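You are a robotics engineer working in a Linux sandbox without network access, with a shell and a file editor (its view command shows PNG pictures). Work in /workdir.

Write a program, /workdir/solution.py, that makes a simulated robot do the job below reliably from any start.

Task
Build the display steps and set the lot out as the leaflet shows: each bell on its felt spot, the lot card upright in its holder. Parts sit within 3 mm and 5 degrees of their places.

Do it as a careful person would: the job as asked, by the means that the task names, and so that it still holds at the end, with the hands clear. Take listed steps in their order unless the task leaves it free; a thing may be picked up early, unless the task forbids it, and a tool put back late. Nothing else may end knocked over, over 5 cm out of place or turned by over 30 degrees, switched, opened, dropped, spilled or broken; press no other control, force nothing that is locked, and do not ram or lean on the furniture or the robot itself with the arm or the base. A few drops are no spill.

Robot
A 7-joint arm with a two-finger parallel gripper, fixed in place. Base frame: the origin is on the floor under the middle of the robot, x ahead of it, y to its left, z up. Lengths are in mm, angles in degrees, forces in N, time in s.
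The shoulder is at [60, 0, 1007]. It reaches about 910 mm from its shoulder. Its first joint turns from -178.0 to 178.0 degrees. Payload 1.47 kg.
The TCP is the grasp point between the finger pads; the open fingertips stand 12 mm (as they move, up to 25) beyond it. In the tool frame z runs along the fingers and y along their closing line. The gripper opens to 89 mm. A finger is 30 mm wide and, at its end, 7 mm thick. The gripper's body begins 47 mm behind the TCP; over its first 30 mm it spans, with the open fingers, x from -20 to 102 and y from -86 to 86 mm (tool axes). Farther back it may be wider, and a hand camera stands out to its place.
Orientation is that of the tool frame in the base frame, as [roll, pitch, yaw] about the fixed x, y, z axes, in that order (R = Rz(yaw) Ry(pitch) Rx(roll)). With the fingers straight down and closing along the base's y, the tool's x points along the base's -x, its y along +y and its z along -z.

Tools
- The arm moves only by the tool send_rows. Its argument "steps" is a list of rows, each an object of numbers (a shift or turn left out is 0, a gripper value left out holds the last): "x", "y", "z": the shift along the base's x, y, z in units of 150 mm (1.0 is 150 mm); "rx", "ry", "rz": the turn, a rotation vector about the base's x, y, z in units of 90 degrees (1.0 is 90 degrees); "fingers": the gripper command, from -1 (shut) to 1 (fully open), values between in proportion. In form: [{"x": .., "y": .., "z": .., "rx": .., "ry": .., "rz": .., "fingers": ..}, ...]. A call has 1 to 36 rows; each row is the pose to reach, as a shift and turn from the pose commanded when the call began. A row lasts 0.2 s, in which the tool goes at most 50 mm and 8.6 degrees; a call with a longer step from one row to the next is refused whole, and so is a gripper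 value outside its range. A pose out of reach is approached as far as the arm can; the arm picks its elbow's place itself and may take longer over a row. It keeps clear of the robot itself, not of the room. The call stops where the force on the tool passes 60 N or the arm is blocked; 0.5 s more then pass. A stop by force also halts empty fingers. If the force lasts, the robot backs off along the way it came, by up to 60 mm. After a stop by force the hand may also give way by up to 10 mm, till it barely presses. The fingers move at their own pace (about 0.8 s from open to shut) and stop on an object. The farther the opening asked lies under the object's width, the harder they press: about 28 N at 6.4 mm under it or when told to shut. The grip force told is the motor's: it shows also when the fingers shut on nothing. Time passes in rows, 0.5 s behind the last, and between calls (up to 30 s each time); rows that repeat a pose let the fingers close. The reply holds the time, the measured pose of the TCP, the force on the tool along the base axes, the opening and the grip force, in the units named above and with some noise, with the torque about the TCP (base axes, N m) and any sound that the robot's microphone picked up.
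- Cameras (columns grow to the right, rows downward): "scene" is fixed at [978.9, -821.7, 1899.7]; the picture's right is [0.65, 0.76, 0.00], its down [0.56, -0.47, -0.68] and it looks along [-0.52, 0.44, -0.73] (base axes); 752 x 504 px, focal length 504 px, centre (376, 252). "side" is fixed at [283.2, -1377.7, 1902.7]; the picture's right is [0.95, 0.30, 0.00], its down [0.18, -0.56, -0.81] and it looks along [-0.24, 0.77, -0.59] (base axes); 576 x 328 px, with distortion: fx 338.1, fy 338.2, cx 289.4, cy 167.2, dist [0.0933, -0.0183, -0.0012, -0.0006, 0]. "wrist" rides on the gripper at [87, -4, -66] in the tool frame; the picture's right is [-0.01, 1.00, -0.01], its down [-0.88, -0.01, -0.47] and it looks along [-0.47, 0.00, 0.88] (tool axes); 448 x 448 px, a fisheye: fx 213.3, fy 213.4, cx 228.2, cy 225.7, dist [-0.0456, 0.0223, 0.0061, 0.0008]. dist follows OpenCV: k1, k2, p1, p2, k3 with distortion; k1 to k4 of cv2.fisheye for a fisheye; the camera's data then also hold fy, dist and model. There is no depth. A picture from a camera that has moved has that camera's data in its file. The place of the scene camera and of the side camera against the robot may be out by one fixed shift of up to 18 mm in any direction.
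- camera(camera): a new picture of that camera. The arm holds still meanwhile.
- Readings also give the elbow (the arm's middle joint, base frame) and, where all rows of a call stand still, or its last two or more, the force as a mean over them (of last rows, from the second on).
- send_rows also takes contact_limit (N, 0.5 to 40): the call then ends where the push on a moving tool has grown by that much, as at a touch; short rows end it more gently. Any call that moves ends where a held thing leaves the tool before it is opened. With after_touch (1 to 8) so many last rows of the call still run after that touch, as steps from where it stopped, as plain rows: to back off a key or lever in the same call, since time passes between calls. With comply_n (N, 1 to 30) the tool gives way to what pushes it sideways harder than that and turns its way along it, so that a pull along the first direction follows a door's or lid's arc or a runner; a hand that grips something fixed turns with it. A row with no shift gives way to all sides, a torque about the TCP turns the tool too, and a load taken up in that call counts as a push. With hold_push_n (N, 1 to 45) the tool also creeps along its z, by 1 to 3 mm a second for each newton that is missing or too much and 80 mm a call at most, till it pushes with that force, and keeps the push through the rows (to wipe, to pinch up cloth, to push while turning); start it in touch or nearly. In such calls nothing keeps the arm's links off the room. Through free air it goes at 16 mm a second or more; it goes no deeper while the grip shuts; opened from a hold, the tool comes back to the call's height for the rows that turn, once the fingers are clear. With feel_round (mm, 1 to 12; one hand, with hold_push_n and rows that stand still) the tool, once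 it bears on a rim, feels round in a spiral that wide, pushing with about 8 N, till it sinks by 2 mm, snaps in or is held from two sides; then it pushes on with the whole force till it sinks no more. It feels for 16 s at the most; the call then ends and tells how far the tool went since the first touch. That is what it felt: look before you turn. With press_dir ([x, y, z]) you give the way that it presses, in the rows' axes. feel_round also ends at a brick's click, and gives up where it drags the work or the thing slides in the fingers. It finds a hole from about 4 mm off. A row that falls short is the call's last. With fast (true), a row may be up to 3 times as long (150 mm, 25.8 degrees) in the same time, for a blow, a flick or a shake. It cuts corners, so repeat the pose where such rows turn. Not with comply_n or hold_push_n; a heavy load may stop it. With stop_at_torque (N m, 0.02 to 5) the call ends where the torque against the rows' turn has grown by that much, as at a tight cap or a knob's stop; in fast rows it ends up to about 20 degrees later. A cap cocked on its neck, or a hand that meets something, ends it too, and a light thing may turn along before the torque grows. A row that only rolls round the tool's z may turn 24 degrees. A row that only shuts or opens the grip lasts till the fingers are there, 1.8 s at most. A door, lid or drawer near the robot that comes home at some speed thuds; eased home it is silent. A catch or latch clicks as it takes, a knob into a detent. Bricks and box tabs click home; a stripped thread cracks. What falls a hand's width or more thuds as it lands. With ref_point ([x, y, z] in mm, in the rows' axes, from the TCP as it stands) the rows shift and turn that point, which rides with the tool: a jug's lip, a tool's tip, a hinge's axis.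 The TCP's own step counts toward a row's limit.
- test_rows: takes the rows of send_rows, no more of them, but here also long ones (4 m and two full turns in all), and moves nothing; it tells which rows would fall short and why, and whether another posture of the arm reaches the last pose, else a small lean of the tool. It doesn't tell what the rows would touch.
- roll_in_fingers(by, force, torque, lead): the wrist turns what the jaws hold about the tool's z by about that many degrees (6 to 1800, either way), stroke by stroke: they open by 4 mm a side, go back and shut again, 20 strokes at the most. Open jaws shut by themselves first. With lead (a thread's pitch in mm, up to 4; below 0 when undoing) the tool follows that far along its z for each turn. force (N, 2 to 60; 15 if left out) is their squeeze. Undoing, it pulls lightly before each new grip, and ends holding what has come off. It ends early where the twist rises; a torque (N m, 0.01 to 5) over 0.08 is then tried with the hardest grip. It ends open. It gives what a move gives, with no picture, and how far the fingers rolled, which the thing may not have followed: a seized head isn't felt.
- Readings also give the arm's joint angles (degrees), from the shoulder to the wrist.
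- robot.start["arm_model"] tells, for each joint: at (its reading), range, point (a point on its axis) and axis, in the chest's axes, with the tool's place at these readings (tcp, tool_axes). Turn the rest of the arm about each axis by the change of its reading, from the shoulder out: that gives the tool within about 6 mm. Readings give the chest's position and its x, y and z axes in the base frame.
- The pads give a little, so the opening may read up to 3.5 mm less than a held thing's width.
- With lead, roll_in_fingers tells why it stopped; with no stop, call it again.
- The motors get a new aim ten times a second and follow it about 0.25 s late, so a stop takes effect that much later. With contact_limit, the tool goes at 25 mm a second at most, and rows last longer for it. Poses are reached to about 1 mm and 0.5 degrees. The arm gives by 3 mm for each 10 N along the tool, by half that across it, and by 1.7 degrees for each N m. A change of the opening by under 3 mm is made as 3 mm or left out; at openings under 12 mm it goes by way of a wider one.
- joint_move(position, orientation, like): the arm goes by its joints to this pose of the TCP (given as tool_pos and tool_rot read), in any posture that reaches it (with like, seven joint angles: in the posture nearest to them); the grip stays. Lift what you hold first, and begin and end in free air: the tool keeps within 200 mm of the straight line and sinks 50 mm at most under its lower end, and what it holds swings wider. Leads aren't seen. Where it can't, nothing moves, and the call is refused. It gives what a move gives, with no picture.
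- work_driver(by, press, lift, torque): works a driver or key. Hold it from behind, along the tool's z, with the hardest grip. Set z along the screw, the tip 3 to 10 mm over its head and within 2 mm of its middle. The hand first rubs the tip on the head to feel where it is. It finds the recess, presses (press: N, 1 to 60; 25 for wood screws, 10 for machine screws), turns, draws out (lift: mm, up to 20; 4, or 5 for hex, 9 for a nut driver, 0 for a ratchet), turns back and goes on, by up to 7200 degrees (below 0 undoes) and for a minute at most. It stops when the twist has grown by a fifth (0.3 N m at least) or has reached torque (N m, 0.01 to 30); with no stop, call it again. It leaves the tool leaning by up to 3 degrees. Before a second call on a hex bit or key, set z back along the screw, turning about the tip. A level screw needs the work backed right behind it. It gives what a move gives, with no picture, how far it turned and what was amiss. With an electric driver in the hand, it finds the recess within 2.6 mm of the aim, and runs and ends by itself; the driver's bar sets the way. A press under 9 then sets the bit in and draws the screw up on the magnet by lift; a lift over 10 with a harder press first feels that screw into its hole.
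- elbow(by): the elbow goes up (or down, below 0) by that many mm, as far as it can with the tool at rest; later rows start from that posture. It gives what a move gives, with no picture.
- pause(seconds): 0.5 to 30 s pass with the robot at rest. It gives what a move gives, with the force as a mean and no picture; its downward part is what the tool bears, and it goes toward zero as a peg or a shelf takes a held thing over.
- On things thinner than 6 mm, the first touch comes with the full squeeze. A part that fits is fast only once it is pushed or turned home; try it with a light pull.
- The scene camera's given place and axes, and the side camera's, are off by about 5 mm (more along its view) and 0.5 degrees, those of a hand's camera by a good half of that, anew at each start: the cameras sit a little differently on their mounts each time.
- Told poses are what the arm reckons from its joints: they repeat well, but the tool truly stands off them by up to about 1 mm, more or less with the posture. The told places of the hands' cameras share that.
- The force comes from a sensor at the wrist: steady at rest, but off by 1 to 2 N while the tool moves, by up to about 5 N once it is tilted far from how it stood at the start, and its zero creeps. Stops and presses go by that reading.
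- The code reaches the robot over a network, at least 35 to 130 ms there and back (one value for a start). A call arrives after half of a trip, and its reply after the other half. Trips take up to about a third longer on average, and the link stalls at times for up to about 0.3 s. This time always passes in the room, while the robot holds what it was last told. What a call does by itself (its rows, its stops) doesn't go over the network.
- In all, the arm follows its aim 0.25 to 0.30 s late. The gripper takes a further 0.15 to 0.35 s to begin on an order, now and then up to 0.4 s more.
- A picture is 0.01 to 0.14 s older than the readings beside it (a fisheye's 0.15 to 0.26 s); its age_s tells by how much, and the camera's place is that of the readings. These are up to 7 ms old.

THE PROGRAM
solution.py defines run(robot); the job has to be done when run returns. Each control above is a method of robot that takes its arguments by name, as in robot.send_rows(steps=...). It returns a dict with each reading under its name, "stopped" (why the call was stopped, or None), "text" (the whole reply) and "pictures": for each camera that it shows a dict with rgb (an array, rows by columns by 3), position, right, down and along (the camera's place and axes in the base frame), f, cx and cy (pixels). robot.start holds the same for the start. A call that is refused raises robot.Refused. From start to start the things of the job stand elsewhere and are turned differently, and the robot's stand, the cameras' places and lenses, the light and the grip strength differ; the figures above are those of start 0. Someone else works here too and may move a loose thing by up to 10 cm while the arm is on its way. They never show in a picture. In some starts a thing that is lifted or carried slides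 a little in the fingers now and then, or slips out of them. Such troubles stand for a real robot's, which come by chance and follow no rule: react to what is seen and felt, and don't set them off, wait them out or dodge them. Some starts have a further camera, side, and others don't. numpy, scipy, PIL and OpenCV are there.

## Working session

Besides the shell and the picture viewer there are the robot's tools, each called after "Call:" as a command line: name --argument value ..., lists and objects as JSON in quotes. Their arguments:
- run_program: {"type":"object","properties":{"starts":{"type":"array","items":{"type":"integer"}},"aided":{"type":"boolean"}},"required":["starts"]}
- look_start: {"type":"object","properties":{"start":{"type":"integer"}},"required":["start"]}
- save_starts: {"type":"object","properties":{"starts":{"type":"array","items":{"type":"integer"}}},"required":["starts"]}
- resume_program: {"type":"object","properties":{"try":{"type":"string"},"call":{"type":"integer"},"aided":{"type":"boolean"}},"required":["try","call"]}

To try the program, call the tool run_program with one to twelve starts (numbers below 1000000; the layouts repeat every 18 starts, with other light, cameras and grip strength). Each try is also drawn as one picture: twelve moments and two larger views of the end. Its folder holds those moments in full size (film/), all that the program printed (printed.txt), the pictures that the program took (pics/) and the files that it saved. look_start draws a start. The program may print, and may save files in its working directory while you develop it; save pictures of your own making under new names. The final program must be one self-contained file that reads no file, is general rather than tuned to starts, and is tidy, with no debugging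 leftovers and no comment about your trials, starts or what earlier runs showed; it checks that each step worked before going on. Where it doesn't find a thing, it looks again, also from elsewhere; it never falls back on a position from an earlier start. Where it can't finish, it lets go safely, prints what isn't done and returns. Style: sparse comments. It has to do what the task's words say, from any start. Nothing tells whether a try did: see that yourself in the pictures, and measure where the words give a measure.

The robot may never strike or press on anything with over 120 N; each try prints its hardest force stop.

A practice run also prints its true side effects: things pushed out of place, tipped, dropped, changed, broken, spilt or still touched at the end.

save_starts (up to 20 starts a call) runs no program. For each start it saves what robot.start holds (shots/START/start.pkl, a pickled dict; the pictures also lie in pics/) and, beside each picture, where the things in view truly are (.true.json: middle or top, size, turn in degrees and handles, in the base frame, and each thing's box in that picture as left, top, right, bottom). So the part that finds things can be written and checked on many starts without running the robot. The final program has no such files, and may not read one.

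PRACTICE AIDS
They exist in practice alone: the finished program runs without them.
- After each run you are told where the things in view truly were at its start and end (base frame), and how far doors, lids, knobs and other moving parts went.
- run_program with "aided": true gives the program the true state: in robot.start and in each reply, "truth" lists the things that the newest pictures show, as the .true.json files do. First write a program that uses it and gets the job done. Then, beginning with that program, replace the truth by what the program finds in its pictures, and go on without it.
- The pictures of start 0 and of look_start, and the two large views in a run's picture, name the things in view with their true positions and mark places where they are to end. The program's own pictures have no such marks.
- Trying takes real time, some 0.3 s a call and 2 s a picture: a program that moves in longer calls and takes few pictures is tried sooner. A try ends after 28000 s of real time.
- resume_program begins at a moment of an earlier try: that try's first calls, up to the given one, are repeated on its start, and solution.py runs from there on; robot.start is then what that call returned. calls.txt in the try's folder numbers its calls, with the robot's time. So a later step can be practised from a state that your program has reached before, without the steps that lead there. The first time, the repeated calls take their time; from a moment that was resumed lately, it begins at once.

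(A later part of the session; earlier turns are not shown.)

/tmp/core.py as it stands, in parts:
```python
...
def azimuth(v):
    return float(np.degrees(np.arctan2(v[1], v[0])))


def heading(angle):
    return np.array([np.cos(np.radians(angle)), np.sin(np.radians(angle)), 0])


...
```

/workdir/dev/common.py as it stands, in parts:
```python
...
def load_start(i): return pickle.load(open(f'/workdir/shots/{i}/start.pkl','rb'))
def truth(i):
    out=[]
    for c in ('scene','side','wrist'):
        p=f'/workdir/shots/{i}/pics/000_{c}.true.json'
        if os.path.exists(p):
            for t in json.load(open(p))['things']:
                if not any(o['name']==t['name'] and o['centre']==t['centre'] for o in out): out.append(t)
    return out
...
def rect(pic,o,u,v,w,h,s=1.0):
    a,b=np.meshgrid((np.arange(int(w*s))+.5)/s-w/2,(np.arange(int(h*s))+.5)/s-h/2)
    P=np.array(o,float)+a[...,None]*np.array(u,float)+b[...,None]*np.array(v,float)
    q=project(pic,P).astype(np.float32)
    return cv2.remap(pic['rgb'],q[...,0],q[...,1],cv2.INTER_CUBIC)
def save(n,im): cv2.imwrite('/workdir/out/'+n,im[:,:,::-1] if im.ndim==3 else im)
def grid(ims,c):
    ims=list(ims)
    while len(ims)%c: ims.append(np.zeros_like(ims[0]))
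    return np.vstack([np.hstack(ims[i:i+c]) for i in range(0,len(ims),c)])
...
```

View /workdir/out/a.png

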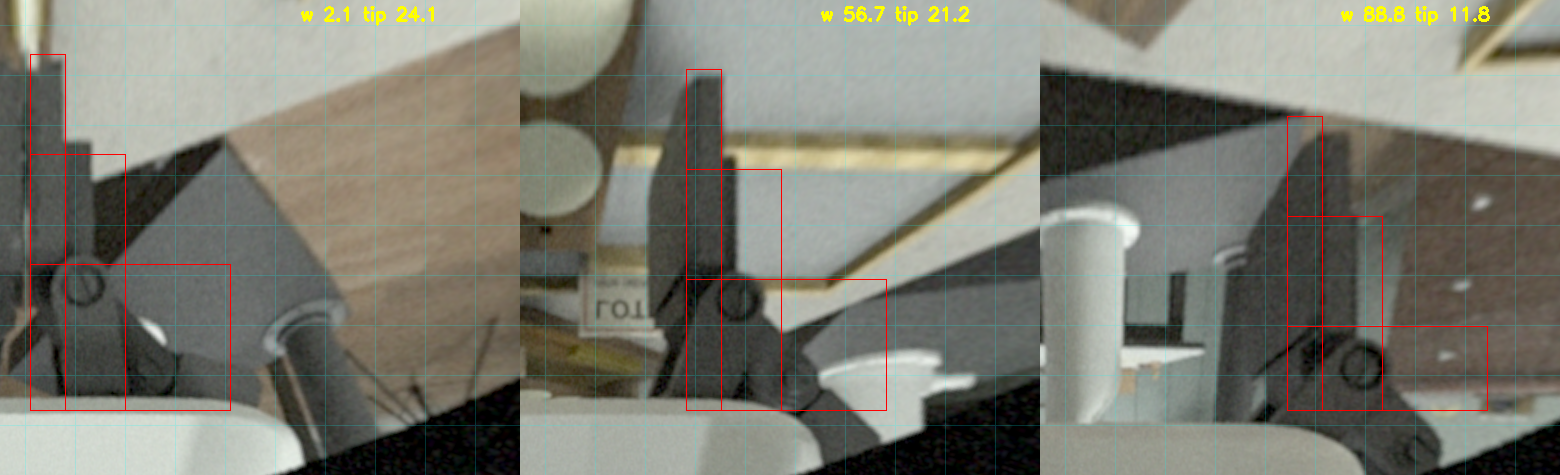

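```bash
cd /workdir/dev && cat > t24.py <<'E'
from d import *
ims=[]
for i in range(18):
    s=load_start(i); T=truth(i); b=[t for t in T if 'board' in t['name']][0]; p=s['pictures']['scene']
    for k in ('position','right','down','along'): p[k]=np.array(p[k])
    a=azimuth(np.array(b['centre'])-[60,0,0]); u=heading(a)
    im=rect(p,np.array(b['centre'])+u*80-Z*11,np.cross(u,Z),-u,1600,800,.325); ims.append((255*(im/255)**.7).astype(np.uint8))
save('a.png',grid(ims,3))
E
python3 t24.py
```

```text
(no output)
```

View /workdir/out/a.png

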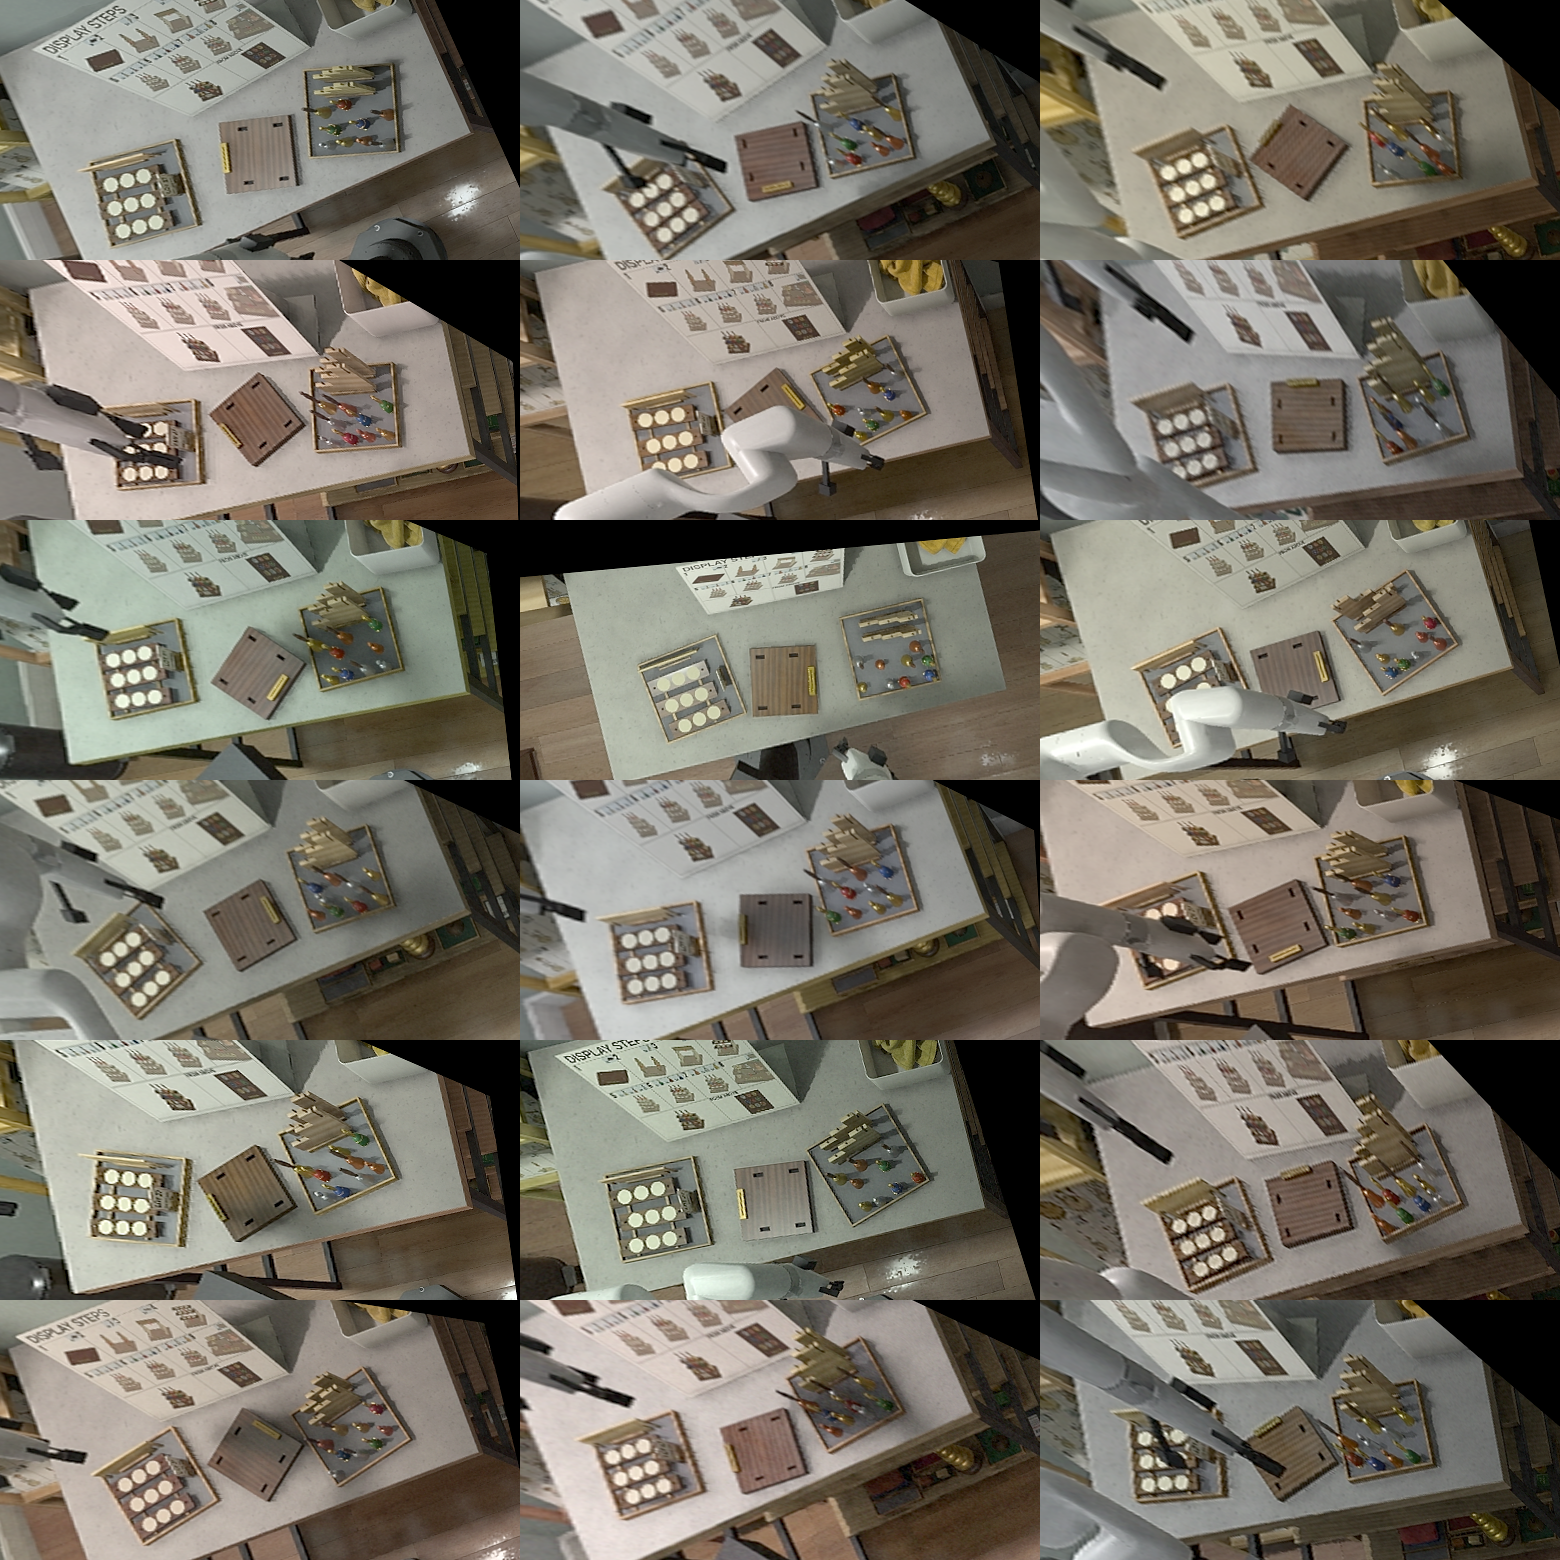

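```bash
cd /workdir && wc -l src/*.py && cat src/10_base.py src/20_arm.py src/30_models.py
```

```text
   87 src/10_base.py
  135 src/20_arm.py
  248 src/30_models.py
  162 src/40_vision.py
  134 src/50_search.py
   88 src/55_colours.py
   45 src/60_grasps.py
  198 src/70_eyes.py
  297 src/80_job.py
   12 src/90_run.py
 1406 total
"""Builds the display steps and sets out the bells and the lot card as the leaflet shows."""
import itertools

import cv2
import numpy as np
from scipy import ndimage
from scipy.optimize import linear_sum_assignment
from scipy.spatial.transform import Rotation

X, Y, Z = np.eye(3)


class Trouble(Exception):
    """A step did not work out."""


class Missing(Trouble):
    """A part is nowhere to be seen."""


# ---------------------------------------------------------------- geometry

def unit(v):
    return v / (np.linalg.norm(v, axis=-1, keepdims=True) + 1e-12)


def wrap(angle):
    return (angle + 180) % 360 - 180


def azimuth(v):
    return float(np.degrees(np.arctan2(v[1], v[0])))


def heading(angle):
    return np.array([np.cos(np.radians(angle)), np.sin(np.radians(angle)), 0])


def turn(vector):
    return Rotation.from_rotvec(vector, degrees=True).as_matrix()


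def turn_of(matrix):
    return Rotation.from_matrix(matrix).as_rotvec(degrees=True)


def angle_between(a, b):
    return float(np.degrees(np.arccos(np.clip(unit(a) @ unit(b), -1, 1))))


def best(scored):
    """The (score, value) pair with the highest score."""
    return max(scored, key=lambda pair: pair[0])


def downward(camera_side, lean=0):
    """Fingers down with the camera toward an azimuth; lean swings the fingertips that way."""
    return turn(Z * camera_side) @ np.diag([1.0, -1, -1]) @ turn(Y * lean)


class Pose:
    def __init__(self, p=(0, 0, 0), R=None):
        self.p = np.array(p, float)
        self.R = np.eye(3) if R is None else np.array(R, float)

    def __matmul__(self, other):
        return Pose(self(other.p), self.R @ other.R)

    def __call__(self, points):
        return np.asarray(points, float) @ self.R.T + self.p

    def __add__(self, shift):
        return Pose(self.p + shift, self.R)

    @property
    def inv(self):
        return Pose(-self.p @ self.R, self.R.T)

    @property
    def yaw(self):
        return azimuth(self.R[:, 0])

    @property
    def tilt(self):
        return angle_between(self.R[:, 2], Z)


# ---------------------------------------------------------------- arm

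OPEN = 89.0


def fingertip(width):
    """How far the fingertips stand beyond the TCP at an opening; they swing on 55 mm links."""
    return np.sqrt(55 ** 2 - (width / 2 - 9) ** 2) - 30.3


class Kinematics:
    def __init__(self, start):
        model = start["arm_model"]
        chest = np.array(start["chest position"])
        self.zero = np.array(model["at"])
        self.limits = np.array(model["range"])
        self.points = np.array(model["point"]) + chest
        self.axes = unit(np.array(model["axis"]))
        self.tool = Pose(model["tcp"] + chest, turn(turn_of(np.array(model["tool_axes"]).T)))
        self.shoulder = self.points[0]

    def forward(self, joints):
        link, points, axes = Pose(), [], []
        for point, axis, R in zip(self.points, self.axes, turn(self.axes * (joints - self.zero)[:, None])):
            points.append(link(point))
            axes.append(link.R @ axis)
            link = link @ Pose(point - R @ point, R)
        return link @ self.tool, np.array(points), np.array(axes)

    def bearing(self, point):
        return azimuth(point - self.shoulder)

    def solve(self, pose, joints):
        """Joint angles for a pose near the given ones, or None."""
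        ease = np.array([1, 1, 0.3, 1, 0.3, 1, 1])
        for _ in range(16):
            tool, points, axes = self.forward(joints)
            error = np.r_[(pose.p - tool.p) / 300, np.radians(turn_of(pose.R @ tool.R.T))]
            if np.abs(error).max() < 1e-3:
                inside = np.all(np.abs(joints - self.limits.mean(1)) < np.ptp(self.limits, axis=1) / 2 - 10)
                return joints if inside and joints[3] > 36 else None
            jacobian = np.vstack([np.cross(axes, tool.p - points).T / 300, axes.T]) * ease
            step = ease * (jacobian.T @ np.linalg.solve(jacobian @ jacobian.T + 1e-4 * np.eye(6), error))
            joints = joints + np.degrees(step) * min(1, 0.4 / np.abs(step).max())
        return None

    def posture(self, *poses):
        """Elbow-up joint angles for the first pose that lead on through the others, or None."""
        bearing = self.bearing(poses[0].p)
        roll = wrap(bearing - azimuth(poses[0].R[:, 1]) - 90)
        for swing in (0, 40, -40):
            path = [np.array([bearing - swing / 2, 25, swing, 100, 0, 55, roll])]
            while len(path) <= len(poses) and path[-1] is not None:
                path.append(self.solve(poses[len(path) - 1], path[-1]))
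            if path[-1] is not None:
                return path[1]
        return None

    def within_reach(self, pose):
        """The pose, shifted toward the middle of the arm's range as far as need be."""
        middle = self.shoulder + heading(self.bearing(pose.p)) * 480
        way = unit((middle - pose.p) * [1, 1, 0])
        for shift in range(0, 400, 12):
            if self.posture(pose + way * shift) is not None:
                return pose + way * shift
        raise Trouble("a pose is out of reach")


class Arm:
    def __init__(self, robot):
        self.robot = robot
        self.kin = Kinematics(robot.start)
        self.read(robot.start)
        self.aim = self.pose

    def read(self, reply):
        self.reply = reply
        self.pose = Pose(reply["tool_pos"], Rotation.from_euler("xyz", reply["tool_rot"], degrees=True).as_matrix())
        self.width = reply["grip_width"]
        self.joints = np.array(reply["joint angles"])

    def call(self, control, **arguments):
        try:
            self.read(getattr(self.robot, control)(**arguments))
        except self.robot.Refused as refusal:
            raise Trouble(f"a move was refused ({refusal})") from refusal

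    @property
    def lag(self):
        """How far the tool stands aside of its aim."""
        return (self.pose.p - self.aim.p) * [1, 1, 0]

    def send(self, poses, **options):
        """Runs through poses, one a row. False if a touch or the arm's reach ended it early."""
        for first in range(0, len(poses), 36):
            batch = poses[first:first + 36]
            rows = [np.r_[(p.p - self.aim.p) / 150, turn_of(p.R @ self.aim.R.T) / 90] for p in batch]
            steps = [dict(zip(("x", "y", "z", "rx", "ry", "rz"), row.tolist())) for row in rows]
            self.call("send_rows", steps=steps, **options)
            if self.reply["stopped"] or "out of reach" in self.reply["text"]:
                self.aim = self.pose
                if self.reply["stopped"] and not options:
                    raise Trouble("the arm was stopped on its way")
                return False
            self.aim = batch[-1]
        return True

    def move(self, *goals, step=30.0, **options):
        """Goes in straight lines, by step mm a row."""
        poses, last = [], self.aim
        for goal in goals:
            shift, spin = goal.p - last.p, turn_of(goal.R @ last.R.T)
            count = int(max(np.linalg.norm(shift) / step, np.linalg.norm(spin) / 7) + 0.999)
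            poses += [Pose(last.p + shift * k, turn(spin * k) @ last.R) for k in np.arange(1, count + 1) / count]
            last = goal
        return self.send(poses, **options)

    def swing(self, goal, *then):
        """Goes by the joints through free air, into a posture that also serves the poses to come."""
        joints = self.kin.posture(goal, *then)
        if joints is None:
            raise Trouble("a pose is out of reach")
        angles = Rotation.from_matrix(goal.R).as_euler("xyz", degrees=True)
        self.call("joint_move", position=goal.p.tolist(), orientation=angles.tolist(), like=joints.tolist())
        self.aim = self.pose if self.reply["stopped"] else goal
        if self.reply["stopped"]:
            raise Trouble("the arm was stopped on its way")

    def grip(self, width):
        self.call("send_rows", steps=[{"fingers": float(np.clip(2 * width / OPEN - 1, -1, 1))}])

    def rest(self):
        self.call("pause", seconds=0.5)


# ---------------------------------------------------------------- the kit
# Proportions of the parts in mm; their common scale is measured from the board.
# Board: origin on its top, card holder toward -y. Other parts: origin under their middle.

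BOARD = dict(half_x=112, half_y=108, thick=16, mortise_y=(-36, 74), mortise=(6.3, 15.3),
             holder_y=-91.2, holder=(46, 9, 10), slot=(36, 1.7))
SPAN = 84  # from the middle to a cheek
TENON = 12
CHEEK_X = 6  # half of its thickness
CHEEK_Y = 22  # the cheek's middle on the board
RISERS = (-84, -28, 28)
STEPS = (40, 74, 108)
DOWELS = (-56, 0, 56)
DOWEL = (2.7, 10)  # radius, height
NOTCH = (68.5, 75.5, 83)  # for the brace: from y, to y, floor
BRACE = (100, 3, 48.5)
SLOT = 6.8
TREAD = (100, 26, 9)
HOLE = 3.9
FELT = (52, 21.7, 0.4)  # spacing, radius, thickness
CARD = (35, 1, 50)
BELLS = dict(  # outlines as (height, radius)
    knob=((0, 16.6), (3, 15.4), (10, 13.7), (18, 12.1), (24, 10.3), (27, 4.2), (31, 5.5), (34, 6.5), (40, 6.5), (43.5, 3.5)),
    enamel=((0, 16.9), (3.7, 16.8), (16, 14.3), (22.7, 13.2), (30, 5.3), (31, 5), (54.6, 5.9), (59, 5.6), (63.5, 2.9)),
    tall=((0, 19.4), (2, 18.6), (6, 17), (14, 14.4), (24, 12.9), (30, 11.3), (34, 7.6), (36, 4.6), (42, 4.5), (55.5, 6.3),
          (67, 6.4), (75, 5.1), (80.4, 5.1), (83.7, 4.1)))
# Leaflet: origin at the middle of its plan, x to the right, y up the sheet.
SHEET = (-310, 110, -45, 252)
PLAN = 0.319  # the plan's scale


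def box_edges(lo, hi, bottom=False):
    """Edges as (end, end, one face, other face); a face is its normal times its width."""
    lo, hi = np.array(lo, float), np.array(hi, float)
    size, edges = hi - lo, []
    for axis in range(3):
        i, j = (axis + 1) % 3, (axis + 2) % 3
        for si, sj in itertools.product((-1, 1), repeat=2):
            a = lo.copy()
            a[i], a[j] = (lo, hi)[si > 0][i], (lo, hi)[sj > 0][j]
            b = a.copy()
            b[axis] = hi[axis]
            if bottom or b[2] > lo[2]:
                edges.append((a, b, np.eye(3)[i] * si * size[j], np.eye(3)[j] * sj * size[i]))
    return edges


def outline(corners):
    corners = np.array(corners, float)
    return [(a, b, Z * 99, Z * 99) for a, b in zip(corners, np.roll(corners, -1, 0))]


def rectangle(x, y, z, half_x, half_y):
    return outline([(x + i * half_x, y + j * half_y, z) for i, j in ((-1, -1), (1, -1), (1, 1), (-1, 1))])


def circle(x, y, z, radius, count):
    radius /= np.cos(np.pi / count)
    return outline([(x, y, z) + radius * heading(360 * k / count) for k in range(count)])


def plate_edges(profile, along, across, half):
    """Edges of an upright plate with an anticlockwise (along, z) profile."""
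    points = [along * a + Z * z for a, z in profile]
    sides = [b - a for a, b in zip(points, points[1:] + points[:1])]
    faces = [along * (d @ Z) - Z * (d @ along) for d in sides]
    edges = []
    for k, (a, d) in enumerate(zip(points, sides)):
        edges.append((a - across * half, a + across * half, faces[k - 1], faces[k]))
        for side in (across, -across):
            edges.append((a + side * half, a + d + side * half, side * 40, unit(faces[k]) * 2 * half))
    return edges


class Shape:
    """Points along a part's edges, boxes that fill it, and the feet of its dowels."""

    def __init__(self, edges, boxes, scale, spacing=3.0, dowels=()):
        rows = []
        for a, b, first, second in edges:
            length = np.linalg.norm(b - a)
            count = max(int(length / spacing), 1 if first @ second > 0 else 8)
            for k in (np.arange(count) + 0.5) / count - 0.5:
                rows.append(((a + b) / 2 + unit(b - a) * k * (length - 1.2), unit(b - a), first, second))
        self.points, self.tangents, *self.faces = np.array(rows).transpose(1, 0, 2)
        self.points = self.points * scale
        self.boxes = np.array(boxes, float) * scale
        self.dowels, self.scale = np.array(dowels) * scale, scale

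    def seen_from(self, eye, focal):
        """Points and tangents of the edges that face the eye and do not merge with a neighbour."""
        sight = eye - self.points
        widths = np.array([(face * sight).sum(1) for face in self.faces]) * focal / (sight ** 2).sum(1)
        keep = (widths.max(0) > 0) & ((widths.min(0) <= 0) | (widths.min(0) > 3))
        points, tangents = [self.points[keep]], [self.tangents[keep]]
        radius, height = np.array(DOWEL) * self.scale
        for foot in self.dowels:
            if np.linalg.norm(eye - foot) < focal * radius / 2.5:
                side = azimuth(eye - foot)
                for angle, level in [(a, k) for a in (-90, 90) for k in (0.2, 0.4, 0.6, 0.8)]:
                    points.append([foot + heading(side + angle) * radius + Z * height * level])
                    tangents.append([Z])
                for angle in range(-60, 61, 20):
                    out = heading(side + angle) * radius
                    points.append([foot + out, foot - out + Z * height])
                    tangents.append([heading(side + angle + 90)] * 2)
        return np.vstack(points), np.vstack(tangents)

    def level_edges(self):
        keep = (np.abs(self.tangents[:, 2]) < 0.1) & (np.maximum(self.faces[0][:, 2], self.faces[1][:, 2]) > 0)
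        return self.points[keep], self.tangents[keep]

    def hides(self, eye, points):
        return blocked(eye, points, self.boxes + [[0.3], [-0.3]])


class Bell:
    """A body of revolution; its edges are its outline as seen from the eye."""

    def __init__(self, kind, scale):
        self.kind = kind
        self.heights, self.radii = np.array(BELLS[kind], float).T * scale
        self.shoulder = self.heights[self.radii > 8 * scale].max()
        sizes = (0.8 * self.radii[0], 8), (0.6 * self.radii[0], self.shoulder), (5, self.heights[-1])
        self.boxes = np.array([((-r, -r, 0), (r, r, z)) for r, z in sizes])
        self.points = np.array([heading(a) * r + Z * z for z, r in zip(self.heights, self.radii) for a in range(0, 360, 30)])

    def seen_from(self, eye, focal):
        z, r = np.r_[0, self.heights, self.heights[-1]], np.r_[0, self.radii, 0]
        dz, dr = np.diff(z), np.diff(r)
        outward = np.array([heading(a) for a in np.arange(0, 360, 7.5)])
        facing = dz[:, None] * (outward @ eye - r[:-1, None]) > (dr * (eye[2] - z[:-1]))[:, None]
        convex = dr[:-1] * dz[1:] > dz[:-1] * dr[1:]
        ring, spoke = np.nonzero((facing[:-1] != facing[1:]) & convex[:, None])
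        keep = (self.radii[ring] > 9) | (spoke % 2 == 0)
        ring, spoke = ring[keep], spoke[keep]
        points = [outward[spoke] * self.radii[ring, None] + Z * self.heights[ring, None]]
        tangents = [np.cross(Z, outward[spoke])]
        height = np.arange(1.1, z[-1], 2.5)
        part = np.searchsorted(z, height) - 1
        radius, flare = np.interp(height, z, r), dr[part] / dz[part]
        cosine = (radius + flare * (eye[2] - height)) / (np.hypot(*eye[:2]) + 1e-9)
        height, radius, flare, cosine = (a[np.abs(cosine) < 1, None] for a in (height, radius, flare, cosine))
        for side in (-90, 90):
            out = cosine * heading(azimuth(eye)) + np.sqrt(1 - cosine ** 2) * heading(azimuth(eye) + side)
            points.append(out * radius + Z * height)
            tangents.append(unit(np.cross(out - Z * flare, eye - points[-1])))
        return np.vstack(points), np.vstack(tangents)

    def level_edges(self):
        top = self.heights[-1]
        rings = [(z, np.interp(z, self.heights, self.radii)) for z in (1, 12, 20, *np.arange(top - 4, 0.6 * top, -8))]
        marks = [(heading(a) * r + Z * z, heading(a + 90)) for z, r in rings for a in range(0, 360, 6 if z < 5 else 15)]
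        return np.array(marks).transpose(1, 0, 2)

    def hides(self, eye, points):
        probes = points[:, None] + unit(eye - points)[:, None] * np.arange(4, 90, 4.0)[:, None]
        radius = np.interp(probes[..., 2], self.heights, self.radii, left=0, right=0)
        return (np.hypot(probes[..., 0], probes[..., 1]) < radius - 0.3).any(1)


def blocked(eye, points, boxes):
    """Which sight lines from the eye to the points cross one of the boxes."""
    cuts = (boxes[None] - eye) / (points - eye + 1e-9)[:, None, None]
    enter, leave = cuts.min(2).max(2), cuts.max(2).min(2)
    return ((enter < leave) & (enter < 1) & (leave > 0)).any(1)


def board_shape(scale):
    b = BOARD
    hx, hy, hz = b["holder"]
    boxes = [((-b["half_x"], -b["half_y"], -b["thick"]), (b["half_x"], b["half_y"], 0)),
             ((-hx, b["holder_y"] - hy, 0), (hx, b["holder_y"] + hy, hz))]
    edges = box_edges(*boxes[0]) + box_edges(*boxes[1]) + rectangle(0, b["holder_y"], hz, *b["slot"])
    for x, y in itertools.product((-SPAN, SPAN), b["mortise_y"]):
        edges += rectangle(x, y, 0, *b["mortise"]) * 2
    return Shape(edges, boxes, scale)


def cheek_shape(scale):
    (y0, y1, y2), (z0, z1, z2), (n0, n1, floor) = RISERS, STEPS, NOTCH
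    tenons = [(y - CHEEK_Y + dy, z) for y in BOARD["mortise_y"] for dy, z in ((-15, TENON), (-15, 0), (15, 0), (15, TENON))]
    profile = [(y0, TENON), *tenons, (-y0, TENON), (-y0, z2), (n1, z2), (n1, floor), (n0, floor), (n0, z2),
               (y2, z2), (y2, z1), (y1, z1), (y1, z0), (y0, z0)]
    blocks = [(y0, -y0, TENON, z0), (y1, -y0, TENON, z1), (y2, -y0, TENON, floor), (y2, n0, z1, z2), (n1, -y0, z1, z2)]
    boxes = [((-CHEEK_X, a, c), (CHEEK_X, b, d)) for a, b, c, d in blocks]
    boxes += [((-2, y - 2, z), (2, y + 2, z + DOWEL[1])) for y, z in zip(DOWELS, STEPS)]
    return Shape(plate_edges(profile, Y, X, CHEEK_X), boxes, scale, dowels=[(0, y, z) for y, z in zip(DOWELS, STEPS)])


def brace_shape(scale):
    x, y, z = BRACE
    inner, outer = SPAN - SLOT, SPAN + SLOT
    right = [(inner, 0), (inner, z / 2), (outer, z / 2), (outer, 0), (x, 0), (x, z)]
    profile = right + [(-a, b) for a, b in right[::-1]]
    boxes = [((a, -y, c), (b, y, z)) for a, b, c in ((-inner, inner, 0), (-x, x, z / 2), (-x, -outer, 0), (outer, x, 0))]
    return Shape(plate_edges(profile, X, Y, y), boxes, scale, spacing=5.0)


def tread_shape(scale):
    x, y, z = TREAD
    box = ((-x, -y, 0), (x, y, z))
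    edges = box_edges(*box)
    for k in (-1, 0, 1):
        edges += circle(k * FELT[0], 0, z + FELT[2], FELT[1], 40)
    for k in (-1, 1):
        edges += circle(k * SPAN, 0, z, HOLE, 12)
    return Shape(edges, [box], scale)


def card_shape(scale):
    x, y, z = CARD
    box = ((-x, -y, 0), (x, y, z))
    return Shape(box_edges(*box), [box], scale)


def leaflet_shape(plan_only=False):
    x0, x1, y0, y1 = SHEET
    edges = rectangle(0, 0, 0, BOARD["half_x"] * PLAN, BOARD["half_y"] * PLAN) * 3
    if not plan_only:
        edges += rectangle((x0 + x1) / 2, (y0 + y1) / 2, 0, (x1 - x0) / 2, (y1 - y0) / 2)
    return Shape(edges, [((x0, y0, -3), (x1, y1, 0))], 1.0, spacing=4.0)


def shape_of(kind, scale):
    if kind in BELLS:
        return Bell(kind, scale)
    return dict(board=board_shape, cheek=cheek_shape, brace=brace_shape, tread=tread_shape, card=card_shape)[kind](scale)


class Thing:
    """A thing in the room; its riders are the parts set on it."""

    def __init__(self, name, shape, pose, support=0.0):
        self.name, self.shape, self.pose, self.support = name, shape, pose, support
        self.kind = name.split()[-1]
        self.riders = []

    @property
    def points(self):
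        return self.pose(self.shape.points)

    def move_to(self, pose):
        for rider in self.riders:
            rider.pose = pose @ self.pose.inv @ rider.pose
        self.pose = pose
```

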